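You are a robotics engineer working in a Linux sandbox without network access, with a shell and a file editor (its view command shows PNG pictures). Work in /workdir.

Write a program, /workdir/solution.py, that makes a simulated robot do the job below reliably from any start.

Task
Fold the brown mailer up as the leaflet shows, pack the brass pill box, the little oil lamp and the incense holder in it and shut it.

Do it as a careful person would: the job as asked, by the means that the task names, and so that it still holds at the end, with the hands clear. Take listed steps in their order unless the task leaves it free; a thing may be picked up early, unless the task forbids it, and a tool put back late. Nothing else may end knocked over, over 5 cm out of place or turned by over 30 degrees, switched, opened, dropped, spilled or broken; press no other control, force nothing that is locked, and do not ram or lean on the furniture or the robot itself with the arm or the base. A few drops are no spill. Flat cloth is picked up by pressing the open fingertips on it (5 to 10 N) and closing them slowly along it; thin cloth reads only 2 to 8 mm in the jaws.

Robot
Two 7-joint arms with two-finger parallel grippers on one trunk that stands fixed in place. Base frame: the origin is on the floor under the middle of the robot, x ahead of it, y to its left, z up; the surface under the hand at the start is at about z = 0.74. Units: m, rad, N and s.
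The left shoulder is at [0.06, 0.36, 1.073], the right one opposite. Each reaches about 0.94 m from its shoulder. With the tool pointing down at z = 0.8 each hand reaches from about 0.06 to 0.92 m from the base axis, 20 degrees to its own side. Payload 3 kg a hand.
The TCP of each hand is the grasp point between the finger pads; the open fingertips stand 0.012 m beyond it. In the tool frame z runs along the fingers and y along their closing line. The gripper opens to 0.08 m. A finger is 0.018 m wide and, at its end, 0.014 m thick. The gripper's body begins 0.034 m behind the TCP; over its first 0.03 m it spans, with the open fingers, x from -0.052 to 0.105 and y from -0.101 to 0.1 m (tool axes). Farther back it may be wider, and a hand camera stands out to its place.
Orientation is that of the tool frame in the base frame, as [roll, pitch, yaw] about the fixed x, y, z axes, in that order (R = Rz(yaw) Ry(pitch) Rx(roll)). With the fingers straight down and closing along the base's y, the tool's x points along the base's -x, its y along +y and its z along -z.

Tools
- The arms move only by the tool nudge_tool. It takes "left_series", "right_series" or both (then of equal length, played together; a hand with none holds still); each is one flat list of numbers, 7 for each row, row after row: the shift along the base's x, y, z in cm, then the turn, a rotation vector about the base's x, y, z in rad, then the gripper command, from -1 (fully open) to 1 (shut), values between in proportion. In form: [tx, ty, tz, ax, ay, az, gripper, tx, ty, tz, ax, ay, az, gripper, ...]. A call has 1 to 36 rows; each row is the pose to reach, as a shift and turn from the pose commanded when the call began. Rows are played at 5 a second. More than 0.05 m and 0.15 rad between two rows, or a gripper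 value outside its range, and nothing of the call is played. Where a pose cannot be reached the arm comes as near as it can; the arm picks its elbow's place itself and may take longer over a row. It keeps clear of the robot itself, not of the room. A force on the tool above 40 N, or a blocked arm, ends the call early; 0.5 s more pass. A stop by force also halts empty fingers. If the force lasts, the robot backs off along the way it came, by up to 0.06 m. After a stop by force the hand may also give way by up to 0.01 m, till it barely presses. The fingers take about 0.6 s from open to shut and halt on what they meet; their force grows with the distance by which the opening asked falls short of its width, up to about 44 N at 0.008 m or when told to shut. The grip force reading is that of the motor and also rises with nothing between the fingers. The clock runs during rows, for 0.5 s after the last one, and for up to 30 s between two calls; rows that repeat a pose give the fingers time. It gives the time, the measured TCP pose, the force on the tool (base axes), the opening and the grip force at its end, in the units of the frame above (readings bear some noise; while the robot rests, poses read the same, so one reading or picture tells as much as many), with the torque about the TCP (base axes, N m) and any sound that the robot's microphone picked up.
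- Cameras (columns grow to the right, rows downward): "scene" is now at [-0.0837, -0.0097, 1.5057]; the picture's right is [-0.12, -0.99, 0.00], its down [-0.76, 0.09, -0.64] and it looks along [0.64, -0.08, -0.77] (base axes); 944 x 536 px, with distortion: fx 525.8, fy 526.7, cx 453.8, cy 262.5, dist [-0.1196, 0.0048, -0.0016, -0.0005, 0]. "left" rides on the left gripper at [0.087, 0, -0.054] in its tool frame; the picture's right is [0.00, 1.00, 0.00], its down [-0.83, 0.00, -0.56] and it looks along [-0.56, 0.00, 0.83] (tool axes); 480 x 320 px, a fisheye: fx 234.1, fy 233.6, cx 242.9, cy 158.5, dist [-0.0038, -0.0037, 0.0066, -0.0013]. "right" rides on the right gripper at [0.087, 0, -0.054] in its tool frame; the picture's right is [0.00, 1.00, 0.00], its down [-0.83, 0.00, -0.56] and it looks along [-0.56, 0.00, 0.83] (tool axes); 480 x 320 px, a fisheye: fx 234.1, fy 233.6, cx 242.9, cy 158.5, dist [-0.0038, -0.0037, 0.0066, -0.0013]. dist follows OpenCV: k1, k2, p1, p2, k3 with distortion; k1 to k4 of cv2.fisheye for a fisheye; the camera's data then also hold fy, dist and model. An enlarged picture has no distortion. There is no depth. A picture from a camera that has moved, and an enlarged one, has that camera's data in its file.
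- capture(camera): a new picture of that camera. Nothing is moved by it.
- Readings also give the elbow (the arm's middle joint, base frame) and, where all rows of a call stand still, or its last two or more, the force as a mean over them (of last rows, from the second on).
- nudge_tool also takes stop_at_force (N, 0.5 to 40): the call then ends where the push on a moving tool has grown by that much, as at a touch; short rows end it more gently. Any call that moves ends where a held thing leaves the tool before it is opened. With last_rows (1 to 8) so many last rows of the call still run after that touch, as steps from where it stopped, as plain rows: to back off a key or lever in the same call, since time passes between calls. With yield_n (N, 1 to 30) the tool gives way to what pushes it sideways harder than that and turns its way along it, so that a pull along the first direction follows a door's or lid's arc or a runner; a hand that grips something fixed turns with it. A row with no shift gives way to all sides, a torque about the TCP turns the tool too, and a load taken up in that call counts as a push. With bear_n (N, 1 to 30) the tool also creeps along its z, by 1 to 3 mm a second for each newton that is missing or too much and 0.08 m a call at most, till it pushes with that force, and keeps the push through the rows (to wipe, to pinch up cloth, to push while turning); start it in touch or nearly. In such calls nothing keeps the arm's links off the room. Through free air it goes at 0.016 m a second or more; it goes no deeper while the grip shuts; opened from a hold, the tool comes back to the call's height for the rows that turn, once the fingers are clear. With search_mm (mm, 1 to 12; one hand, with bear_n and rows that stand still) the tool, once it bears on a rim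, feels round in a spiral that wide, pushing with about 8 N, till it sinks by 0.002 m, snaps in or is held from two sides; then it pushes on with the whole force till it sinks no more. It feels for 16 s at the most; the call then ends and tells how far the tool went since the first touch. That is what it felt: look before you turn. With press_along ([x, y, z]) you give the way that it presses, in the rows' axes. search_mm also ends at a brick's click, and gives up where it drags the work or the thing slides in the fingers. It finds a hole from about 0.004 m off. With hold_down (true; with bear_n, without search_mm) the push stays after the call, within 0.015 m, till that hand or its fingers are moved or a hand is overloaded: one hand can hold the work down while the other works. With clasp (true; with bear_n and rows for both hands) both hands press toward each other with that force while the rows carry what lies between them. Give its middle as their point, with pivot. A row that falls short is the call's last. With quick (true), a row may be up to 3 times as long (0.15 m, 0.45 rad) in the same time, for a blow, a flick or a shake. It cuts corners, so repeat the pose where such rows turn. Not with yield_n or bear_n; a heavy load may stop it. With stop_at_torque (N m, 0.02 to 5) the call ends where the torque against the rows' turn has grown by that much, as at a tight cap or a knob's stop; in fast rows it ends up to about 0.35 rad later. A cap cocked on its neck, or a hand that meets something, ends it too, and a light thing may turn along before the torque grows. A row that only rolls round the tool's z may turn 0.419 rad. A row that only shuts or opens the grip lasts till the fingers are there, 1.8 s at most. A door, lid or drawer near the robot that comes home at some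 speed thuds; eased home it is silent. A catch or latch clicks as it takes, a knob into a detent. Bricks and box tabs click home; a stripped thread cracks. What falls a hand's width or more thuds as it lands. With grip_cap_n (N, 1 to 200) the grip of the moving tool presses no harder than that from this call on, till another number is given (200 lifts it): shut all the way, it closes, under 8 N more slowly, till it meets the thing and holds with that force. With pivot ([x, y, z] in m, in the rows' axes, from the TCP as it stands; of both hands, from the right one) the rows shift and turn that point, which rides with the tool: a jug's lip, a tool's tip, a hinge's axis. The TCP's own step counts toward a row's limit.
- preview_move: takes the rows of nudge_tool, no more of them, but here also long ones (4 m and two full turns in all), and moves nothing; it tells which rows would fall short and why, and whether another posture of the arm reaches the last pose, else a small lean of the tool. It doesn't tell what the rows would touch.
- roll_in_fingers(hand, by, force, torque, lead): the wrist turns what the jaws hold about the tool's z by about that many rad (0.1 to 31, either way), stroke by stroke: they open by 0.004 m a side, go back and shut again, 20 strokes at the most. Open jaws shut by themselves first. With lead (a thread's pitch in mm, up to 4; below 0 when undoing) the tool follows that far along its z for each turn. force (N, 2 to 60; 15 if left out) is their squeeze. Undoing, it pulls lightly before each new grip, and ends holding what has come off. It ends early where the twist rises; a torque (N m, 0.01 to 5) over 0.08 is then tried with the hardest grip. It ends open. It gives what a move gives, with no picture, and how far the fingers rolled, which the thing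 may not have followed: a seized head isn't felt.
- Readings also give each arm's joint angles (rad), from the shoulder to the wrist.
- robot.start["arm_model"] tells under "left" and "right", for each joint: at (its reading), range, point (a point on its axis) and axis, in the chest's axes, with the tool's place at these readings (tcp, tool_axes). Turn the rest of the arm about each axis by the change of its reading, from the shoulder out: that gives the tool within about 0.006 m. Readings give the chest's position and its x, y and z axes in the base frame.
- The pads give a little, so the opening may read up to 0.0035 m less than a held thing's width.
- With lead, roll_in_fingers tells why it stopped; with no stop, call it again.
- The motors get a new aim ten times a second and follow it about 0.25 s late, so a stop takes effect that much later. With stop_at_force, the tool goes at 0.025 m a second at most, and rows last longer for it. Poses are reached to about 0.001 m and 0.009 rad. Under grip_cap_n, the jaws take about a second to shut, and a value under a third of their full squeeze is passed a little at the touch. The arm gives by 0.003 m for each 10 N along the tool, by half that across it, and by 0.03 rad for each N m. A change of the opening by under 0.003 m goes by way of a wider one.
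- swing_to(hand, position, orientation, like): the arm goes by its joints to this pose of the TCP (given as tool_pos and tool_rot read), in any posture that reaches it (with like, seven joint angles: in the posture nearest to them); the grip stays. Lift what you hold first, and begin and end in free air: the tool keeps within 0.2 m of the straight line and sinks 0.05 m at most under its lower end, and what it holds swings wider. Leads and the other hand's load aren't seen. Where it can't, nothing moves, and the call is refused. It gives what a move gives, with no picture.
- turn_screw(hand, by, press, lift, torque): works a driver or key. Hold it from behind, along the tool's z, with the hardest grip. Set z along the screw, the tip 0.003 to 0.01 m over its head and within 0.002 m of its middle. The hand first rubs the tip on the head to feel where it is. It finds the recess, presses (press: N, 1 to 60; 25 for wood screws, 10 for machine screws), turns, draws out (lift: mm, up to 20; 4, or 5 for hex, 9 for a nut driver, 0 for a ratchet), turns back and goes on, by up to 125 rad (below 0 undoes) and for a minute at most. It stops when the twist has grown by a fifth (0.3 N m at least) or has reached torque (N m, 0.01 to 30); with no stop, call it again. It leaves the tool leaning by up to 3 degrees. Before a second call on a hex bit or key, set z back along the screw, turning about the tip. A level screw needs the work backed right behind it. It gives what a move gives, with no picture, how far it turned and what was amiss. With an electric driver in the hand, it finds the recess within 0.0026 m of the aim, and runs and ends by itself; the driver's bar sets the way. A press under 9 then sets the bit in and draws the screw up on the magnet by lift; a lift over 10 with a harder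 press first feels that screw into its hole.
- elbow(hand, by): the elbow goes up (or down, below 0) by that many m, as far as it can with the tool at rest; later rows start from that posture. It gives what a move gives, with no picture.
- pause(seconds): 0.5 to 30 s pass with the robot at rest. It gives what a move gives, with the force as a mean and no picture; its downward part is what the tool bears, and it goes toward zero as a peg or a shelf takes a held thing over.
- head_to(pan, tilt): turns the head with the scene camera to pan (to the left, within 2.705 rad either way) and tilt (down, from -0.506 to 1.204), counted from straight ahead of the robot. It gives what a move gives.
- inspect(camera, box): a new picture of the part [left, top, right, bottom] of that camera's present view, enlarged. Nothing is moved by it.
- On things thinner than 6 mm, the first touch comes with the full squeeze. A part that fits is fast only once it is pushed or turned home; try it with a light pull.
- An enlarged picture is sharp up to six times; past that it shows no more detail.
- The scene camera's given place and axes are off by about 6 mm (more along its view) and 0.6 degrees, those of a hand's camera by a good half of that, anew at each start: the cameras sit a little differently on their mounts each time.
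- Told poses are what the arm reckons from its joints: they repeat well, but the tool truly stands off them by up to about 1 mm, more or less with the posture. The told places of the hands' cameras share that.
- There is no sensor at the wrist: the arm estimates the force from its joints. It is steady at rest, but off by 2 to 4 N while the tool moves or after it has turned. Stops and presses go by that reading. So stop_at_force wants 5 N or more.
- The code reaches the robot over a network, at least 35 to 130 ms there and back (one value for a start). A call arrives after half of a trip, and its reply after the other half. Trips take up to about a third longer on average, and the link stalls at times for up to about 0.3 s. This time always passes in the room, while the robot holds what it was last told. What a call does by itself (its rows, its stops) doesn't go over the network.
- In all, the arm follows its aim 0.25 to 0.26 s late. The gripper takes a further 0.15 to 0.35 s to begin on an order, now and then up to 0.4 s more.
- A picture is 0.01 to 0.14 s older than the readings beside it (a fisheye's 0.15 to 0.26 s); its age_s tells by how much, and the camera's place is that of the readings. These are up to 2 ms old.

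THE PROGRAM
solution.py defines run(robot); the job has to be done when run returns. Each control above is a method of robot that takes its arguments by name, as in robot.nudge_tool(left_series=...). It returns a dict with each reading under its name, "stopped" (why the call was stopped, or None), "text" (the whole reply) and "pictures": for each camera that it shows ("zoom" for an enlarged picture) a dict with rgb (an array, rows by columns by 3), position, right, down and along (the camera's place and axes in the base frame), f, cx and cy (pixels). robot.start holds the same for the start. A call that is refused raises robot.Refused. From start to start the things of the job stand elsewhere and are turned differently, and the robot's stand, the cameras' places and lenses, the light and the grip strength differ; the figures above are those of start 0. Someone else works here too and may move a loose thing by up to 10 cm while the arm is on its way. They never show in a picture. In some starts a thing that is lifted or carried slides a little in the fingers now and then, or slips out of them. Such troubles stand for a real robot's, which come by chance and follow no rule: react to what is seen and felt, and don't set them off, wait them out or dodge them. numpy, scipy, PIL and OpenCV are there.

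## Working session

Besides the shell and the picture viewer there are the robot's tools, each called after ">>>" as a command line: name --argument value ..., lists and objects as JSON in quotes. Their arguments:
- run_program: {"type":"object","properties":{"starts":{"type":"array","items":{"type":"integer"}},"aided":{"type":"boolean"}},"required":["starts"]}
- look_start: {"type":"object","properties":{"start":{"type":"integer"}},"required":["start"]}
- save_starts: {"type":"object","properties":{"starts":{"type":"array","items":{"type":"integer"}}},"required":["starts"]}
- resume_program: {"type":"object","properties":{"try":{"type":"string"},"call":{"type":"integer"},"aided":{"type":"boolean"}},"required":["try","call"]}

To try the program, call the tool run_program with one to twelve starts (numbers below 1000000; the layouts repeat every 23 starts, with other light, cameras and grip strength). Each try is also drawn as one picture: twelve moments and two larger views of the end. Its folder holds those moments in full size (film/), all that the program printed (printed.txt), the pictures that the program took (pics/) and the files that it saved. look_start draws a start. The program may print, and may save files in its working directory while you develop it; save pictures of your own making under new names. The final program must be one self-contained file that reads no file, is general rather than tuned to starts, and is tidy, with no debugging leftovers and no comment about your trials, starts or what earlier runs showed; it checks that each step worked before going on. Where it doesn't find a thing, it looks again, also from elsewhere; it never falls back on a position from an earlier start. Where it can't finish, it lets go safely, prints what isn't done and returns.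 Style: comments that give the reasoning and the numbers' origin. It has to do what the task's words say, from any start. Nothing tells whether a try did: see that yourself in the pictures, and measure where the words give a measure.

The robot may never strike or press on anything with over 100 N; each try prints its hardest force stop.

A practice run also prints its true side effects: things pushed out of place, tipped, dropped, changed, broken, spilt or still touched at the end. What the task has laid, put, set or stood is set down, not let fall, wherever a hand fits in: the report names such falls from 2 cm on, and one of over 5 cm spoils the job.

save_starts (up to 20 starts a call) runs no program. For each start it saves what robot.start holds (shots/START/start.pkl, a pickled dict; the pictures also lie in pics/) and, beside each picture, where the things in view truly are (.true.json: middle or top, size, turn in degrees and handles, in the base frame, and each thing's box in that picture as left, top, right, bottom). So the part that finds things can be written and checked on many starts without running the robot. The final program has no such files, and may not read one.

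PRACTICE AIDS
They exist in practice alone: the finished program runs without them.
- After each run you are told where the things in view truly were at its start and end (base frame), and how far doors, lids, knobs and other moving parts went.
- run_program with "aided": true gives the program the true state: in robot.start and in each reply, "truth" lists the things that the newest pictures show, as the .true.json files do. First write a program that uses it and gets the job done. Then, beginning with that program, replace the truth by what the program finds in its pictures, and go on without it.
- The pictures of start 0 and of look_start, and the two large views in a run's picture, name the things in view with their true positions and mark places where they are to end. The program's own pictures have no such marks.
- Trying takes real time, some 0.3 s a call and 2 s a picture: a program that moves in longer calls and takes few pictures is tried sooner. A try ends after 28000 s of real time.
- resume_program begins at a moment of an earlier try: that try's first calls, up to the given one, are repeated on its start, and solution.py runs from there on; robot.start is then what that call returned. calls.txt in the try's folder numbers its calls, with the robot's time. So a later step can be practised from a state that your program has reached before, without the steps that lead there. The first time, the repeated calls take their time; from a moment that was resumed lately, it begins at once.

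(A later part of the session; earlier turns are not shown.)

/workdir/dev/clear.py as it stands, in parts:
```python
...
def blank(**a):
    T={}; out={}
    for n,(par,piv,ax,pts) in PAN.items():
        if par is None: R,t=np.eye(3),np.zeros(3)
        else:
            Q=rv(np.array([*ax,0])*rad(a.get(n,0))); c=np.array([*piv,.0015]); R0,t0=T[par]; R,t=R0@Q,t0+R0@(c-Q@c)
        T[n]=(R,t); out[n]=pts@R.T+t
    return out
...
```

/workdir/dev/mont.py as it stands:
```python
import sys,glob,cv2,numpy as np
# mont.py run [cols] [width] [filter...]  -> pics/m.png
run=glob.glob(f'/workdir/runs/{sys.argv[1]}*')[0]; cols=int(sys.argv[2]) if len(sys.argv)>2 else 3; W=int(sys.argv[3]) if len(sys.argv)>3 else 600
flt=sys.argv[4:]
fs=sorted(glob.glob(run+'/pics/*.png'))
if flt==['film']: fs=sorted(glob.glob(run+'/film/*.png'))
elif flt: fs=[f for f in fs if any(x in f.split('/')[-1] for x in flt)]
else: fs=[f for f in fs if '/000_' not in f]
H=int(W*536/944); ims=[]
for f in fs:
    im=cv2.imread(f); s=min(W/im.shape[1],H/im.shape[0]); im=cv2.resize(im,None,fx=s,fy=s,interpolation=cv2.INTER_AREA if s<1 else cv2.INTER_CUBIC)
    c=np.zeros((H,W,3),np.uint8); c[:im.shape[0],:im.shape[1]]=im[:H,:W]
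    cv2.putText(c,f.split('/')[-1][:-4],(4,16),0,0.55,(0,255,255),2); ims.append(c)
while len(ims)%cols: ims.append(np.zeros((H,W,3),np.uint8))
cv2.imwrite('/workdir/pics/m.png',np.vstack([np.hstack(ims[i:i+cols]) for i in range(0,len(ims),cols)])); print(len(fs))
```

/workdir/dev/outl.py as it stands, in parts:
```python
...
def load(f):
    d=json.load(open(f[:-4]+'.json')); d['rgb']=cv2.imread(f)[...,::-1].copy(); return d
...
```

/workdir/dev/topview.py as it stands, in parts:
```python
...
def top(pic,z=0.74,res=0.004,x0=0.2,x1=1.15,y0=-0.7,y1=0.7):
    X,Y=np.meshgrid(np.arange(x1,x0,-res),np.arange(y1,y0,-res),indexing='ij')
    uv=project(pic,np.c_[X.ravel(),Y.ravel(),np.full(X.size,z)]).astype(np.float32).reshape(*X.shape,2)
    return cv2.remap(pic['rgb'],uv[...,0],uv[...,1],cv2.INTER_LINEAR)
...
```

>>> resume_program --try "039_start9" --call 137 --aided true

```text
start 9: the program ran to its end; ended at 596 s after 44 calls; force stops 0; side effects: none; picture: runs/042_start9/film.png
truly, at the start (base frame, m): brown mailer middle [0.574, 0.016, 0.741], turned -95.0 degrees; brass pill box middle [0.748, 0.362, 0.751], turned 105.0 degrees; brown mailer inside top [0.578, 0.016, 0.743], turned -95.0 degrees; little oil lamp middle [0.58, -0.299, 0.75], turned 128.0 degrees; incense holder middle [0.791, -0.204, 0.751], turned 92.0 degrees; brown mailer right inner wall middle [0.557, -0.182, 0.741], turned to 0.0 degrees (shut 90.0, open 0.0); brown mailer left inner wall middle [0.592, 0.215, 0.741], turned to 0.0 degrees (shut 90.0, open 0.0); brown mailer right wall top middle [0.56, -0.148, 0.741], turned to 0.0 degrees (shut 90.0, open 0.0); brown mailer left wall top middle [0.589, 0.181, 0.741], turned to 0.0 degrees (shut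 90.0, open 0.0); brown mailer right back ear middle [0.65, -0.111, 0.741], turned to 0.0 degrees (shut 90.0, open 0.0); brown mailer right outer wall middle [0.563, -0.113, 0.741], turned to -0.0 degrees (shut 90.0, open 0.0); brown mailer left outer wall middle [0.586, 0.146, 0.741], turned to -0.0 degrees (shut 90.0, open 0.0); brown mailer left back ear middle [0.671, 0.128, 0.741], turned to 0.0 degrees (shut 90.0, open 0.0); brown mailer right lid wing middle [0.739, -0.109, 0.741], turned to 0.0 degrees (shut 90.0, open 0.0); brown mailer left front ear middle [0.498, 0.143, 0.741], turned to -0.0 degrees (shut 90.0, open 0.0); brown mailer right front ear middle [0.477, -0.096, 0.741], turned to -0.0 degrees (shut 90.0, open 0.0)
truly, at the end (base frame, m): brown mailer middle [0.517, 0.012, 0.741], turned -96.0 degrees; little oil lamp middle [0.519, -0.026, 0.753], turned 84.0 degrees; incense holder middle [0.496, 0.015, 0.754], turned 86.0 degrees; brown mailer left wall top middle [0.527, 0.107, 0.805], turned to 83.2 degrees (shut 90.0, open 0.0); brown mailer left front ear middle [0.495, 0.11, 0.772], turned to 89.5 degrees (shut 90.0, open 0.0); brown mailer left outer wall middle [0.527, 0.11, 0.773], turned to 89.6 degrees (shut 90.0, open 0.0); brown mailer left lid wing middle [0.526, 0.097, 0.78], turned to 93.8 degrees (shut 90.0, open 0.0); brown mailer left inner wall middle [0.526, 0.103, 0.774], turned to 96.1 degrees (shut 90.0, open 0.0); brown mailer right back ear middle [0.538, -0.086, 0.771], turned to 89.5 degrees (shut 90.0, open 0.0); brown mailer right wall top middle [0.507, -0.083, 0.805], turned to 88.3 degrees (shut 90.0, open 0.0); brown mailer right outer wall middle [0.507, -0.086, 0.773], turned to 89.6 degrees (shut 90.0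, open 0.0); brown mailer right inner wall middle [0.508, -0.079, 0.774], turned to 91.0 degrees (shut 90.0, open 0.0); brown mailer right lid wing middle [0.508, -0.074, 0.78], turned to 92.4 degrees (shut 90.0, open 0.0); brown mailer right front ear middle [0.475, -0.079, 0.772], turned to 89.5 degrees (shut 90.0, open 0.0); brown mailer lid middle [0.517, 0.012, 0.804], turned to 89.7 degrees (shut 90.0, open 0.0); brown mailer tuck flap middle [0.463, 0.017, 0.775], turned to 89.9 degrees (shut 90.0, open 0.0)
truly, parts that move: brown mailer right inner wall turns from 90 (shut) to 0 (open) degrees: 0 at the start, 0 to 91 on the way, 91 at the end; brown mailer left inner wall turns from 90 (shut) to 0 (open) degrees: 0 at the start, 0 to 96.1 on the way, 96.1 at the end; brown mailer right wall top turns from 90 (shut) to 0 (open) degrees: 0 at the start, 0 to 88.4 on the way, 88.3 at the end; brown mailer left wall top turns from 90 (shut) to 0 (open) degrees: 0 at the start, 0 to 83.2 on the way, 83.2 at the end; brown mailer right back ear turns from 90 (shut) to 0 (open) degrees: 0 at the start, 0 to 89.5 on the way, 89.5 at the end; brown mailer right outer wall turns from 90 (shut) to 0 (open) degrees: -0 at the start, -0 to 89.6 on the way, 89.6 at the end; brown mailer left outer wall turns from 90 (shut) to 0 (open) degrees: -0 at the start, -0 to 89.6 on the way, 89.6 at the end; brown mailer left back ear turns from 90 (shut) to 0 (open) degrees: 0 at the start, 0 to 89.5 on the way, 89.5 at the end
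w=90 lwt=83 rbe=90 riw=91 rlw=5 row=90 rwt=88
w | l e0,-0,0 F-2,-5,-2 w0 r e0,-1,1 F-3,-2,5 w3 | box -1,-1,1 y0 t0 bw=91 fw=90 lbe=90 lfe=90 liw=96 llw=159 low=90 lwt=83 rlw=5
w rest | l e-0,-0,-0 F-2,-6,-0 w0 r e-0,-1,1 F-4,-1,4 w3 | box -1,-1,1 y0 t0 bw=91 lbe=90 llw=94 low=90 lwt=83 rbe=90 riw=91 rlw=5 rwt=88
flap held | l e0,0,1 F-2,-1,4 w3 r e0,-0,-0 F-3,1,1 w40 | box -1,-1,1 y0 t0 bw=90 lbe=90 lfe=90 liw=96 llw=94 low=90 lwt=83 rlw=5 rwt=88
w | l e0,1,1 F-4,0,7 w3 r e-0,-1,-1 F1,-2,-3 w0 | box -2,1,1 y0 t0 bw=90 fw=90 llw=94 lwt=83 lid=-2 rbe=90 riw=91 rlw=156 row=90 rwt=88
w rest | l e0,1,1 F-4,1,6 w3 r e-0,0,-0 F2,-1,-2 w0 | box -1,0,1 y0 t0 bw=90 lbe=90 liw=96 llw=94 lwt=83 rbe=90 rlw=93 row=90 rwt=88
f90 | l e0,-0,2 F-4,-4,7 w2 r e-0,-0,-0 F3,-0,-2 w0 | box 2,0,1 y-1 t0 bw=90 fw=90 lbe=90 lfe=90 liw=96 llw=94 low=90 lwt=83 rlw=93 tf=90
f rest | l e0,-1,-0 F-3,-6,-2 w16 r e-0,-0,-0 F3,1,-2 w0 | box 2,0,1 y0 t0 lbe=90 liw=96 llw=94 low=90 lwt=83 rbe=90 riw=91 rlw=93 row=90 rwt=88 tf=52
backstop | l e0,-1,-0 F-3,-6,-2 w16 r e0,-1,-0 F3,2,-3 w0 | box 0,0,1 y0 t0 bw=90 fw=90 llw=94 rbe=90 rfe=90 riw=91 rlw=93 row=90 rwt=88 tf=52
36/80 | l e-0,-1,1 F-1,-2,5 w60 r e-0,-0,-0 F2,1,-2 w0 | box 0,0,1 y0 t0 bw=91 fw=90 llw=94 lid=36 rbe=90 rfe=90 riw=91 rlw=93 row=90 rwt=88 tf=79
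44/100 | l e-0,-2,0 F-3,-3,7 w44 r e0,-0,-0 F3,1,-1 w0 | box 2,0,1 y0 t0 bw=91 fw=90 llw=94 lid=43 rbe=90 rfe=90 riw=91 rlw=93 row=90 rwt=88 tf=98
53/113 | l e1,-1,1 F-3,-1,6 w49 r e0,-0,-0 F2,1,-1 w0 | box 1,0,1 y0 t0 bw=91 fw=90 llw=94 lid=50 rbe=90 rfe=90 riw=91 rlw=93 row=90 rwt=88 tf=111
65/110 | l e0,-1,2 F-4,1,6 w60 r e-0,-0,-0 F3,1,-2 w0 | box 1,0,1 y0 t0 bw=91 fw=90 llw=94 lid=62 rbe=90 rfe=90 riw=91 rlw=93 row=90 rwt=88 tf=109
let go | l e1,-0,1 F1,0,6 w80 r e-0,-0,-0 F2,0,-1 w0 | box -1,0,1 y0 t0 bw=91 fw=90 llw=94 lid=61 rbe=90 rfe=90 riw=91 rlw=92 row=90 rwt=88 tf=106
80 | l e0,-1,0 F-0,0,4 w80 r e1,1,-1 F1,1,-2 w0 | box -28,12,1 y-6 t0 bw=91 fw=89 llw=94 lwt=83 lid=73 rbe=90 rfe=90 riw=91 rlw=92 row=90 rwt=88 tf=102
91 | l e1,-1,1 F-3,1,6 w80 r e1,1,-0 F2,1,-2 w0 | box -28,12,1 y-6 t0 bw=91 fw=89 lfe=90 llw=94 lid=90 rbe=90 rfe=90 riw=91 rlw=92 row=90 rwt=88 tf=90
up | l e0,-1,-0 F-2,-2,-0 w80 r e1,1,-1 F2,1,-2 w0 | box -28,12,1 y-6 t0 bw=91 fw=89 llw=94 lwt=83 lid=90 rbe=90 rfe=90 riw=91 rlw=92 row=90 rwt=88 tf=90
end | l e1,-1,0 F-2,-1,2 w80 r e1,1,-1 F2,1,-1 w0 | box -28,12,1 y-6 t0 lbe=90 lfe=90 liw=96 llw=94 low=90 lwt=83 rbe=90 rfe=90 riw=91 rlw=92 row=90 rwt=88
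```

View /workdir/runs/042_start9/film.png

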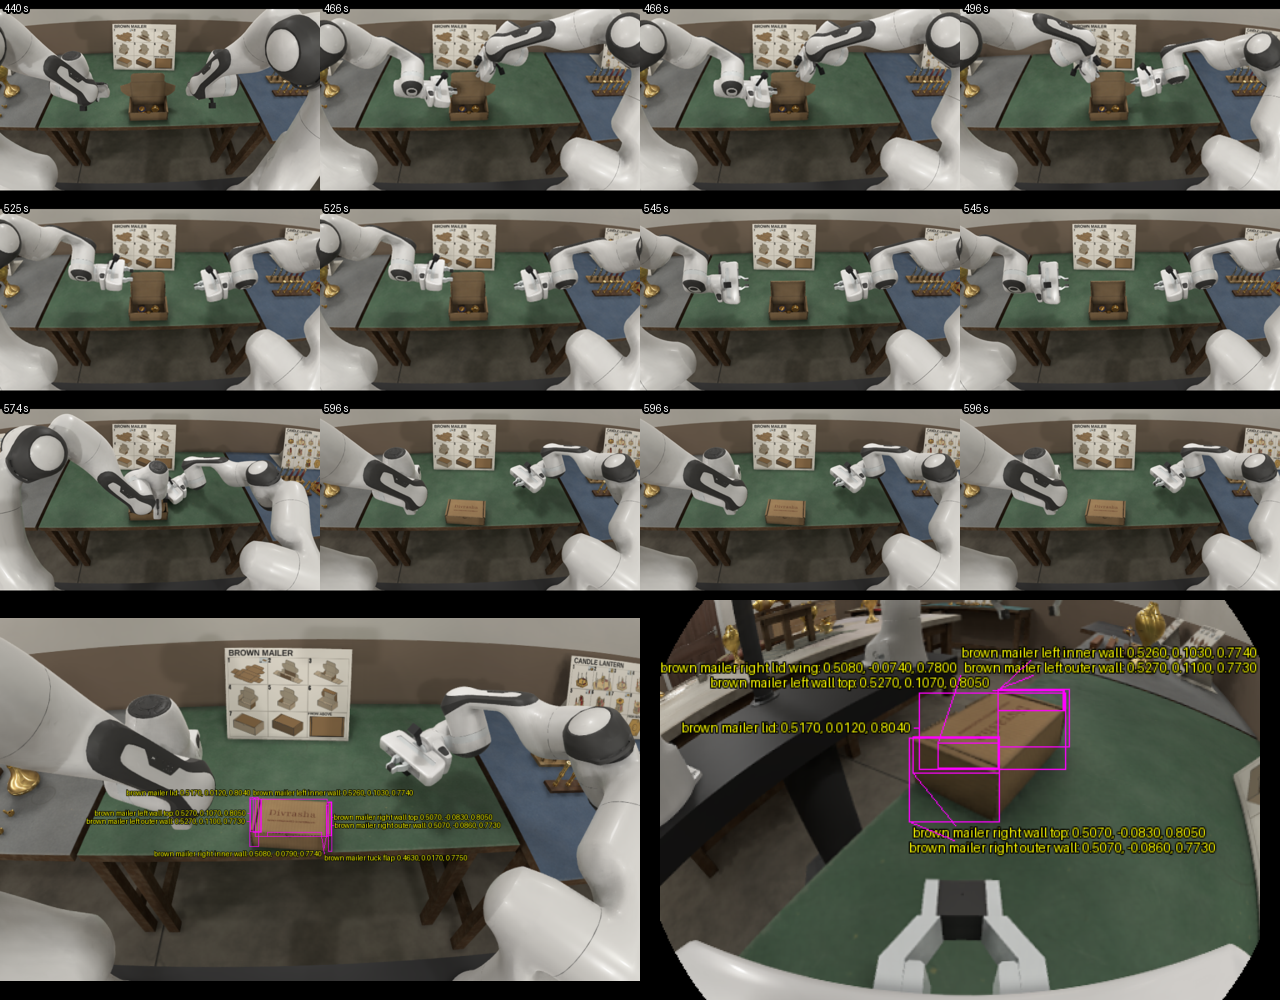

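```bash
cd /workdir; cat dev/topview.py; cat dev/outl.py | head -40; python - <<'E'
import json
T=json.load(open('/workdir/shots/17/pics/000_scene.true.json')) if __import__('os').path.exists('/workdir/shots/17/pics/000_scene.true.json') else None
print([k for k in T]); 
for t in T['things']:
    if 'mailer ' not in t['name'] or 'inside' in t['name']: print(t)
E
ls shots/17 shots/17/pics
```

```text
import sys; sys.path.insert(0,'/workdir/dev')
from lib0 import *
import pickle,glob
def truth(s):
    T={}
    for f in glob.glob(f'/workdir/shots/{s}/pics/*.true.json'):
        for t in json.load(open(f))['things']: T[t['name']]=t
    return T
def top(pic,z=0.74,res=0.004,x0=0.2,x1=1.15,y0=-0.7,y1=0.7):
    X,Y=np.meshgrid(np.arange(x1,x0,-res),np.arange(y1,y0,-res),indexing='ij')
    uv=project(pic,np.c_[X.ravel(),Y.ravel(),np.full(X.size,z)]).astype(np.float32).reshape(*X.shape,2)
    return cv2.remap(pic['rgb'],uv[...,0],uv[...,1],cv2.INTER_LINEAR)
if __name__=='__main__':
    ims=[]
    for s in range(23):
        d=pickle.load(open(f'/workdir/shots/{s}/start.pkl','rb'))
        im=top(d['pictures']['scene'],res=0.0045)[...,::-1].copy(); cv2.putText(im,str(s),(3,15),0,0.55,(0,255,255),2); ims.append(im)
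    ims.append(ims[0]*0)
    cv2.imwrite('/workdir/pics/m.png',np.vstack([np.hstack(ims[i*6:i*6+6]) for i in range(4)]))
import sys; sys.path.insert(0,'/workdir/dev')
from lib0 import *
def load(f):
    d=json.load(open(f[:-4]+'.json')); d['rgb']=cv2.imread(f)[...,::-1].copy(); return d
if __name__=='__main__':
    ims=[]
    for f in sys.argv[1:]:
        pic=load(f); O=np.array([0.574,0.016,0.743]); B=Rz(np.radians(-5.1))
        U,V=np.meshgrid(np.arange(0.31,-0.14,-0.0007),np.arange(0.26,-0.26,-0.0007),indexing='ij')
        P=O+np.c_[U.ravel(),V.ravel(),0*U.ravel()]@B.T
        uv=project(pic,P).astype(np.float32).reshape(*U.shape,2)
        im=cv2.remap(pic['rgb'],uv[...,0],uv[...,1],cv2.INTER_CUBIC)[...,::-1].copy()
        for k in range(-5,7):
            r=int((0.31-k*0.05)/0.0007); c=int((0.26-k*0.05)/0.0007)
            cv2.line(im,(0,r),(12,r),(0,255,255),1); cv2.line(im,(c,0),(c,12),(0,255,255),1)
            cv2.putText(im,str(k*50),(14,r+4),0,0.4,(0,255,255),1); cv2.putText(im,str(k*50),(c-10,24),0,0.4,(0,255,255),1)
        ims.append(im)
    cv2.imwrite('/workdir/pics/m.png',np.hstack(ims))
['time_s', 'things']
{'name': 'brown mailer', 'centre': [0.445, 0.047, 0.741], 'size': [0.196, 0.113, 0.003], 'yaw': -77.0, 'tilt': 0, 'foot_top_z': [0.74, 0.743], 'box': [393, 266, 519, 337]}
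{'name': 'brass pill box', 'centre': [0.493, 0.33, 0.751], 'size': [0.045, 0.045, 0.023], 'yaw': -109.0, 'tilt': 0, 'foot_top_z': [0.74, 0.763], 'box': [283, 254, 310, 280]}
{'name': 'brown mailer inside', 'top': [0.448, 0.048, 0.743], 'size': [0.152, 0.086], 'yaw': -77.0}
{'name': 'little oil lamp', 'centre': [0.636, -0.243, 0.75], 'size': [0.042, 0.048, 0.021], 'yaw': 165.0, 'tilt': 0, 'foot_top_z': [0.74, 0.761], 'box': [600, 208, 626, 229]}
{'name': 'incense holder', 'centre': [0.405, -0.184, 0.751], 'size': [0.04, 0.04, 0.022], 'yaw': 43.0, 'tilt': 0, 'foot_top_z': [0.74, 0.762], 'box': [580, 313, 605, 336]}
shots/17:
pics
start.pkl

shots/17/pics:
000_left.json
000_left.png
000_left.true.json
000_right.json
000_right.png
000_right.true.json
000_scene.json
000_scene.png
000_scene.true.json
```

```bash
cd /workdir; ls runs/037_start5/pics; cat dev/lib0.py | sed -n 1,40p; python dev/mont.py 037 3 520; python - <<'E'
import json,glob
print({round(t['foot_top_z'][0],4) for f in glob.glob('/workdir/shots/*/pics/*.true.json') for t in json.load(open(f))['things'] if 'foot_top_z' in t and 'mailer ' not in t['name']})
print({(t['name'],tuple(t['size']),t.get('tilt')) for f in glob.glob('/workdir/shots/*/pics/*.true.json') for t in json.load(open(f))['things'] if 'size' in t and 'mailer ' not in t['name']})
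E
```

```text
000_left.json
000_left.png
000_right.json
000_right.png
000_scene.json
000_scene.png
002_left.json
002_left.png
003_zoom.json
003_zoom.png
006_left.json
006_left.png
007_zoom.json
007_zoom.png
009_right.json
009_right.png
010_zoom.json
010_zoom.png
013_right.json
013_right.png
014_zoom.json
014_zoom.png
017_right.json
017_right.png
018_zoom.json
018_zoom.png
021_right.json
021_right.png
022_zoom.json
022_zoom.png
import numpy as np, cv2, json, time
from scipy.spatial.transform import Rotation as Rot
np.set_printoptions(precision=4, suppress=True, linewidth=200)
HANDS=('left','right')
def Rz(a): return Rot.from_rotvec([0,0,a]).as_matrix()
def rv(v): return Rot.from_rotvec(np.array(v,float)).as_matrix()
DOWN=np.diag([-1.,1,-1])
def frame(z,x):
    z=np.array(z,float); z/=np.linalg.norm(z); x=np.array(x,float); x=x-z*(x@z); x/=np.linalg.norm(x)
    return np.c_[x,np.cross(z,x),z]
class Bot:
    def __init__(s,robot):
        s.r=robot; s.last=robot.start; s.p={}; s.R={}; s.g={}
        s.truth={}
        for h in HANDS:
            s.sync(h); s.g[h]=float(np.clip(1-2*s.last[h+'_gripper_width']/0.08,-1,1))
            if s.last[h+'_gripper_force']>10: s.g[h]=1.
        s.note(robot.start)
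    def note(s,r):
        if 'left_tool_pos' in r: s.last=r
        for t in r.get('truth') or []: s.truth[t['name'].replace('brown mailer ','')]=t
        s.fresh=[t['name'].replace('brown mailer ','') for t in r.get('truth') or []]
        return r
    def pos(s,h): return np.array(s.last[h+'_tool_pos'])
    def rot(s,h): return Rot.from_euler('xyz',s.last[h+'_tool_rot']).as_matrix()
    def force(s,h): return np.array(s.last.get(h+'_mean force',s.last[h+'_contact_force']))
    def sync(s,h): s.p[h]=s.pos(h); s.R[h]=s.rot(h)
    def move(s,left=None,right=None,step=0.03,turn=0.12,**kw):
        """left/right: list of (p,R,g) way points (None keeps)."""
        W={h:w for h,w in (('left',left),('right',right)) if w is not None}
        n=max(len(w) for w in W.values())
        cur={h:(s.p[h],s.R[h],s.g[h]) for h in W}; rows={h:[] for h in W}
        for i in range(n):
            nx={}
            for h,w in W.items():
                q=w[min(i,len(w)-1)]
                nx[h]=tuple(c if v is None else (np.array(v,float) if k<2 else v) for k,(v,c) in enumerate(zip(q,cur[h])))
            m=1
            for h in W:
                m=max(m,int(np.ceil(np.linalg.norm(nx[h][0]-cur[h][0])/step-1e-6)),int(np.ceil(Rot.from_matrix(nx[h][1]@cur[h][1].T).magnitude()/turn-1e-6)))
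12
{0.74}
{('brass pill box', (0.045, 0.045, 0.023), 0), ('brown mailer', (0.196, 0.113, 0.003), 0), ('leaflet', (0.42, 0.193, 0.265), 0), ('little oil lamp', (0.042, 0.048, 0.021), 0), ('incense holder', (0.04, 0.04, 0.022), 0)}
```

View /workdir/pics/m.png

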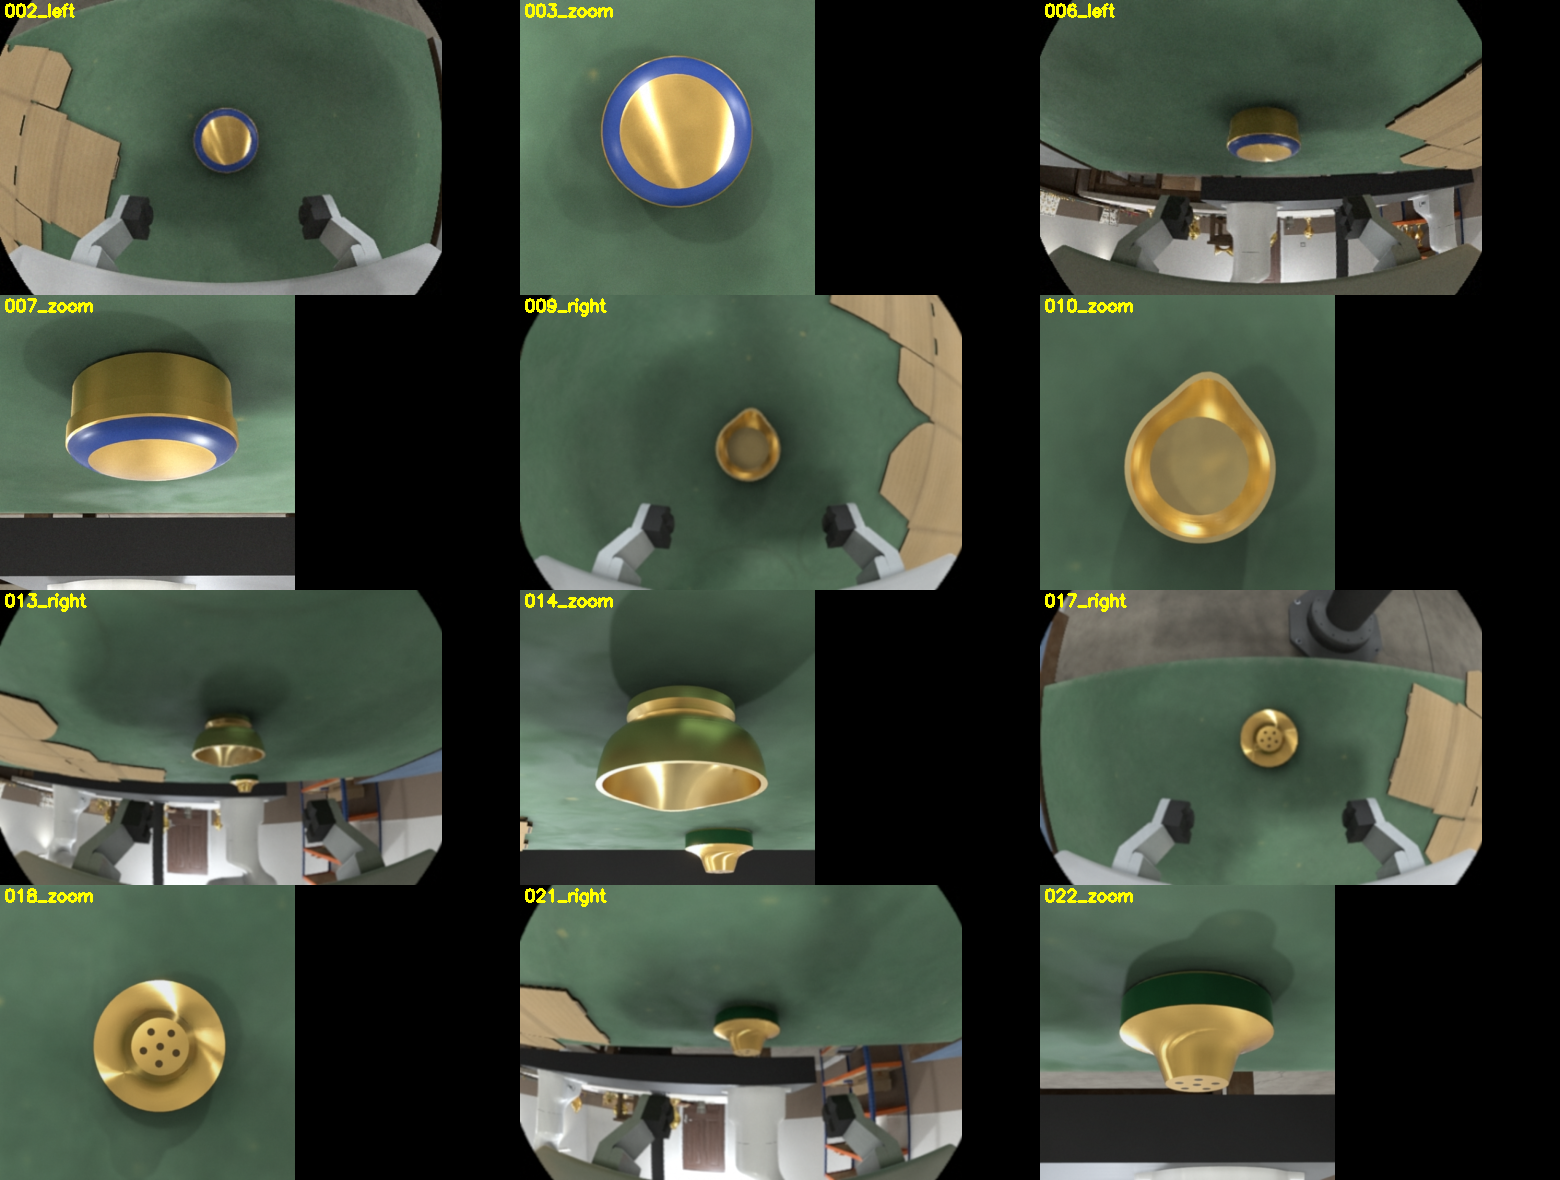

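```bash
cd /workdir/dev; cat > t5.py <<'E'
from topview import *
ims=[]
for s in range(23):
    d=pickle.load(open(f'/workdir/shots/{s}/start.pkl','rb')); pic=d['pictures']['scene']
    res=.004; im=top(pic,res=res,x0=.25,x1=1.25,y0=-.8,y1=.8).astype(np.float32)
    im=cv2.GaussianBlur(im,(0,0),.8)
    f=(im[...,0]-im[...,1])/(im.sum(2)+20)
    mid=f[int(.35/res):int(.75/res),int(.3/res):int(1.3/res)]
    lo,hi=np.percentile(mid,[15,97]); 
    g=cv2.morphologyEx((f<lo*.55).astype(np.uint8)&(im[...,1]>im[...,2]),cv2.MORPH_OPEN,np.ones((5,5)))
    n,L,st,_=cv2.connectedComponentsWithStats(g); k=1+st[1:,4].argmax(); x,y,w,h,_=st[k]
    print(s,'f table %.3f card %.3f'%(lo,hi),'x %.3f..%.3f y %.3f..%.3f'%(1.25-(y+h)*res,1.25-y*res,.8-(x+w)*res,.8-x*res),'rgb',np.median(im[L==k],0).round(), 'head',d['head pan, tilt'], np.round(pic['position'],2))
    if s in(0,1,6,7,10,17,19,21,22): ims.append(np.hstack([im[...,::-1].astype(np.uint8)]))
cv2.imwrite('/workdir/pics/m.png',np.vstack([np.hstack(ims[i*3:i*3+3]) for i in range(3)]))
E
python t5.py
```

```text
0 f table -0.078 card 0.070 x 0.394..1.086 y -0.668..-0.180 rgb [70. 88. 71.] head [-0.12, 0.871] [-0.08 -0.01  1.51]
1 f table -0.071 card 0.082 x 0.398..1.082 y -0.640..0.552 rgb [72. 88. 68.] head [-0.412, 0.737] [-0.08 -0.04  1.52]
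2 f table -0.079 card 0.071 x 0.386..1.066 y -0.524..0.668 rgb [70. 89. 68.] head [0.162, 0.881] [-0.08  0.01  1.5 ]
3 f table -0.088 card 0.060 x 0.438..1.122 y -0.664..0.532 rgb [74. 96. 77.] head [-0.056, 0.836] [-0.08 -0.    1.51]
4 f table -0.073 card 0.078 x 0.386..1.062 y -0.620..0.100 rgb [68. 85. 65.] head [-0.007, 0.892] [-0.08 -0.    1.5 ]
5 f table -0.089 card 0.059 x 0.442..1.122 y -0.020..0.572 rgb [68. 89. 70.] head [-0.105, 0.846] [-0.08 -0.01  1.51]
6 f table -0.084 card 0.067 x 0.394..1.086 y -0.720..0.472 rgb [71. 92. 71.] head [-0.087, 0.813] [-0.08 -0.01  1.51]
7 f table -0.078 card 0.073 x 0.334..1.042 y -0.708..0.488 rgb [ 80. 101.  79.] head [-0.131, 0.878] [-0.08 -0.01  1.51]
8 f table -0.072 card 0.077 x 0.402..1.090 y -0.612..0.580 rgb [75. 93. 72.] head [-0.019, 0.808] [-0.08 -0.    1.51]
9 f table -0.083 card 0.063 x 0.454..1.150 y -0.604..0.608 rgb [70. 90. 72.] head [-0.031, 0.81] [-0.08 -0.    1.51]
10 f table -0.087 card 0.069 x 0.342..1.050 y -0.564..0.644 rgb [76. 98. 76.] head [0.119, 0.925] [-0.09  0.01  1.5 ]
11 f table -0.079 card 0.066 x 0.402..1.094 y -0.524..0.668 rgb [ 81. 102.  78.] head [0.145, 0.834] [-0.08  0.01  1.51]
12 f table -0.081 card 0.071 x 0.446..1.134 y -0.732..0.464 rgb [65. 83. 65.] head [-0.113, 0.831] [-0.08 -0.01  1.51]
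13 f table -0.088 card 0.061 x 0.390..1.094 y -0.716..0.484 rgb [67. 87. 70.] head [-0.173, 0.82] [-0.08 -0.01  1.51]
14 f table -0.080 card 0.071 x 0.442..1.126 y -0.656..-0.100 rgb [67. 86. 64.] head [-0.138, 0.824] [-0.08 -0.01  1.51]
15 f table -0.078 card 0.069 x 0.390..1.002 y -0.516..0.684 rgb [75. 94. 74.] head [0.138, 0.888] [-0.08  0.01  1.5 ]
16 f table -0.089 card 0.057 x 0.442..1.146 y -0.564..0.640 rgb [76. 99. 77.] head [-0.162, 0.84] [-0.08 -0.01  1.51]
17 f table -0.092 card 0.075 x 0.338..1.038 y -0.572..0.624 rgb [70. 93. 73.] head [0.063, 0.901] [-0.09  0.    1.5 ]
18 f table -0.097 card 0.049 x 0.390..1.090 y -0.508..0.692 rgb [72. 97. 78.] head [0.052, 0.82] [-0.08  0.    1.51]
19 f table -0.076 card 0.075 x 0.390..1.070 y -0.708..-0.068 rgb [73. 91. 69.] head [-0.192, 0.836] [-0.08 -0.02  1.51]
20 f table -0.081 card 0.069 x 0.446..1.142 y -0.612..0.592 rgb [65. 84. 66.] head [0.019, 0.808] [-0.08  0.    1.51]
21 f table -0.084 card 0.065 x 0.438..1.150 y -0.572..0.644 rgb [73. 95. 74.] head [0.091, 0.82] [-0.08  0.01  1.51]
22 f table -0.091 card 0.055 x 0.394..1.090 y -0.656..0.536 rgb [74. 98. 78.] head [-0.185, 0.892] [-0.09 -0.01  1.5 ]
```

View /workdir/pics/m.png

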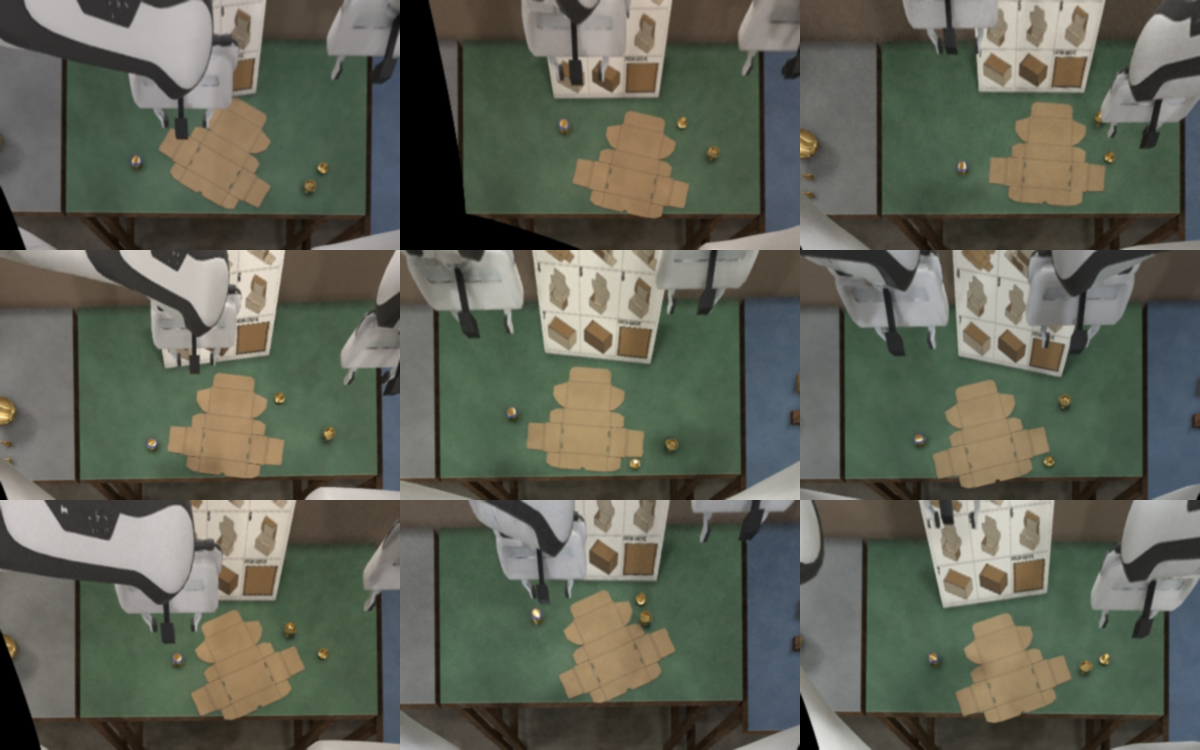

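```bash
cd /workdir/dev
grep -n "def project" -A16 lib0.py; python - <<'E'
import pickle
d=pickle.load(open('/workdir/shots/9/start.pkl','rb'))
for k,p in d['pictures'].items(): print(k,{a:(b if a!='rgb' else b.shape) for a,b in p.items()})
E
cat ../runs/037_start5/pics/003_zoom.json; grep -n "inspect" ../runs/037_start5/solution.py | tail -2
```

```text
76:def project(pic,P):
77-    P=np.atleast_2d(P)-np.array(pic['position'])
78-    c=P@np.array([pic['right'],pic['down'],pic['along']]).T
79-    x,y=c[:,0]/c[:,2],c[:,1]/c[:,2]
80-    m=pic.get('model')
81-    if m=='fisheye':
82-        r=np.hypot(c[:,0],c[:,1])+1e-12; th=np.arctan2(r,c[:,2]); k=pic['dist']
83-        td=th*(1+k[0]*th**2+k[1]*th**4+k[2]*th**6+k[3]*th**8); x,y=c[:,0]/r*td,c[:,1]/r*td
84-    elif m:
85-        k1,k2,p1,p2,k3=pic['dist']; r2=x*x+y*y; f=1+k1*r2+k2*r2**2+k3*r2**3
86-        x,y=x*f+2*p1*x*y+p2*(r2+2*x*x),y*f+p1*(r2+2*y*y)+2*p2*x*y
87-    return np.c_[pic['f']*x+pic['cx'],pic.get('fy',pic['f'])*y+pic['cy']]
88-def box_pose(b):
89-    m=b.truth['brown mailer']; a=np.radians(m['yaw']+90)
90-    if 'left wall top' in b.truth and 'right wall top' in b.truth and abs(b.truth['left outer wall']['now'] if 'left outer wall' in b.truth else 0)<1:
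91-        d=np.array(b.truth['left wall top']['pivot'])-np.array(b.truth['right wall top']['pivot']); a2=np.arctan2(d[1],d[0])-np.pi/2
92-        if abs(a2-a)<0.012: a=a2
scene {'position': array([-0.0798, -0.0026,  1.5108]), 'right': array([-0.031 , -0.9995,  0.    ]), 'down': array([-0.7235,  0.0225, -0.6899]), 'along': array([ 0.6896, -0.0214, -0.7239]), 'f': 528.7, 'cx': 453.8, 'cy': 262.5, 'fy': 529.6, 'dist': array([-0.1196,  0.0048, -0.0016, -0.0005,  0.    ]), 'model': 'radial', 'age_s': 0.117, 'rgb': (536, 944, 3)}
right {'position': array([ 0.5401, -0.2167,  1.1056]), 'right': array([ 1.1e-03,  1.0e+00, -9.0e-04]), 'down': array([ 8.270e-01, -4.000e-04,  5.622e-01]), 'along': array([ 0.5622, -0.0013, -0.827 ]), 'f': 234.1, 'cx': 242.9, 'cy': 158.5, 'fy': 233.6, 'dist': array([-0.0038, -0.0037,  0.0066, -0.0013]), 'model': 'fisheye', 'age_s': 0.218, 'rgb': (320, 480, 3)}
left {'position': array([0.5414, 0.2432, 1.1153]), 'right': array([1.1e-03, 1.0e+00, 2.0e-04]), 'down': array([ 0.8273, -0.0011,  0.5616]), 'along': array([ 5.616e-01, -5.000e-04, -8.273e-01]), 'f': 234.1, 'cx': 242.9, 'cy': 158.5, 'fy': 233.6, 'dist': array([-0.0038, -0.0037,  0.0066, -0.0013]), 'model': 'fisheye', 'age_s': 0.229, 'rgb': (320, 480, 3)}
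{"position": [0.5931, 0.3268, 0.9005], "right": [-0.0012, 1.0, -0.0014], "down": [1.0, 0.0012, 0.0048], "along": [0.0048, -0.0014, -1.0], "f": 815.4, "cx": 247.1, "cy": 234.1, "age_s": 0.214}173:        self.robot.inspect(camera='scene', box=[int(u - w), int(v - half), int(u + w), int(min(535, v + half))])
416:            robot.inspect(camera=HAND[side], box=[int(uv[0] - 66), int(uv[1] - 48), int(uv[0] + 66), int(uv[1] + 48)])
```

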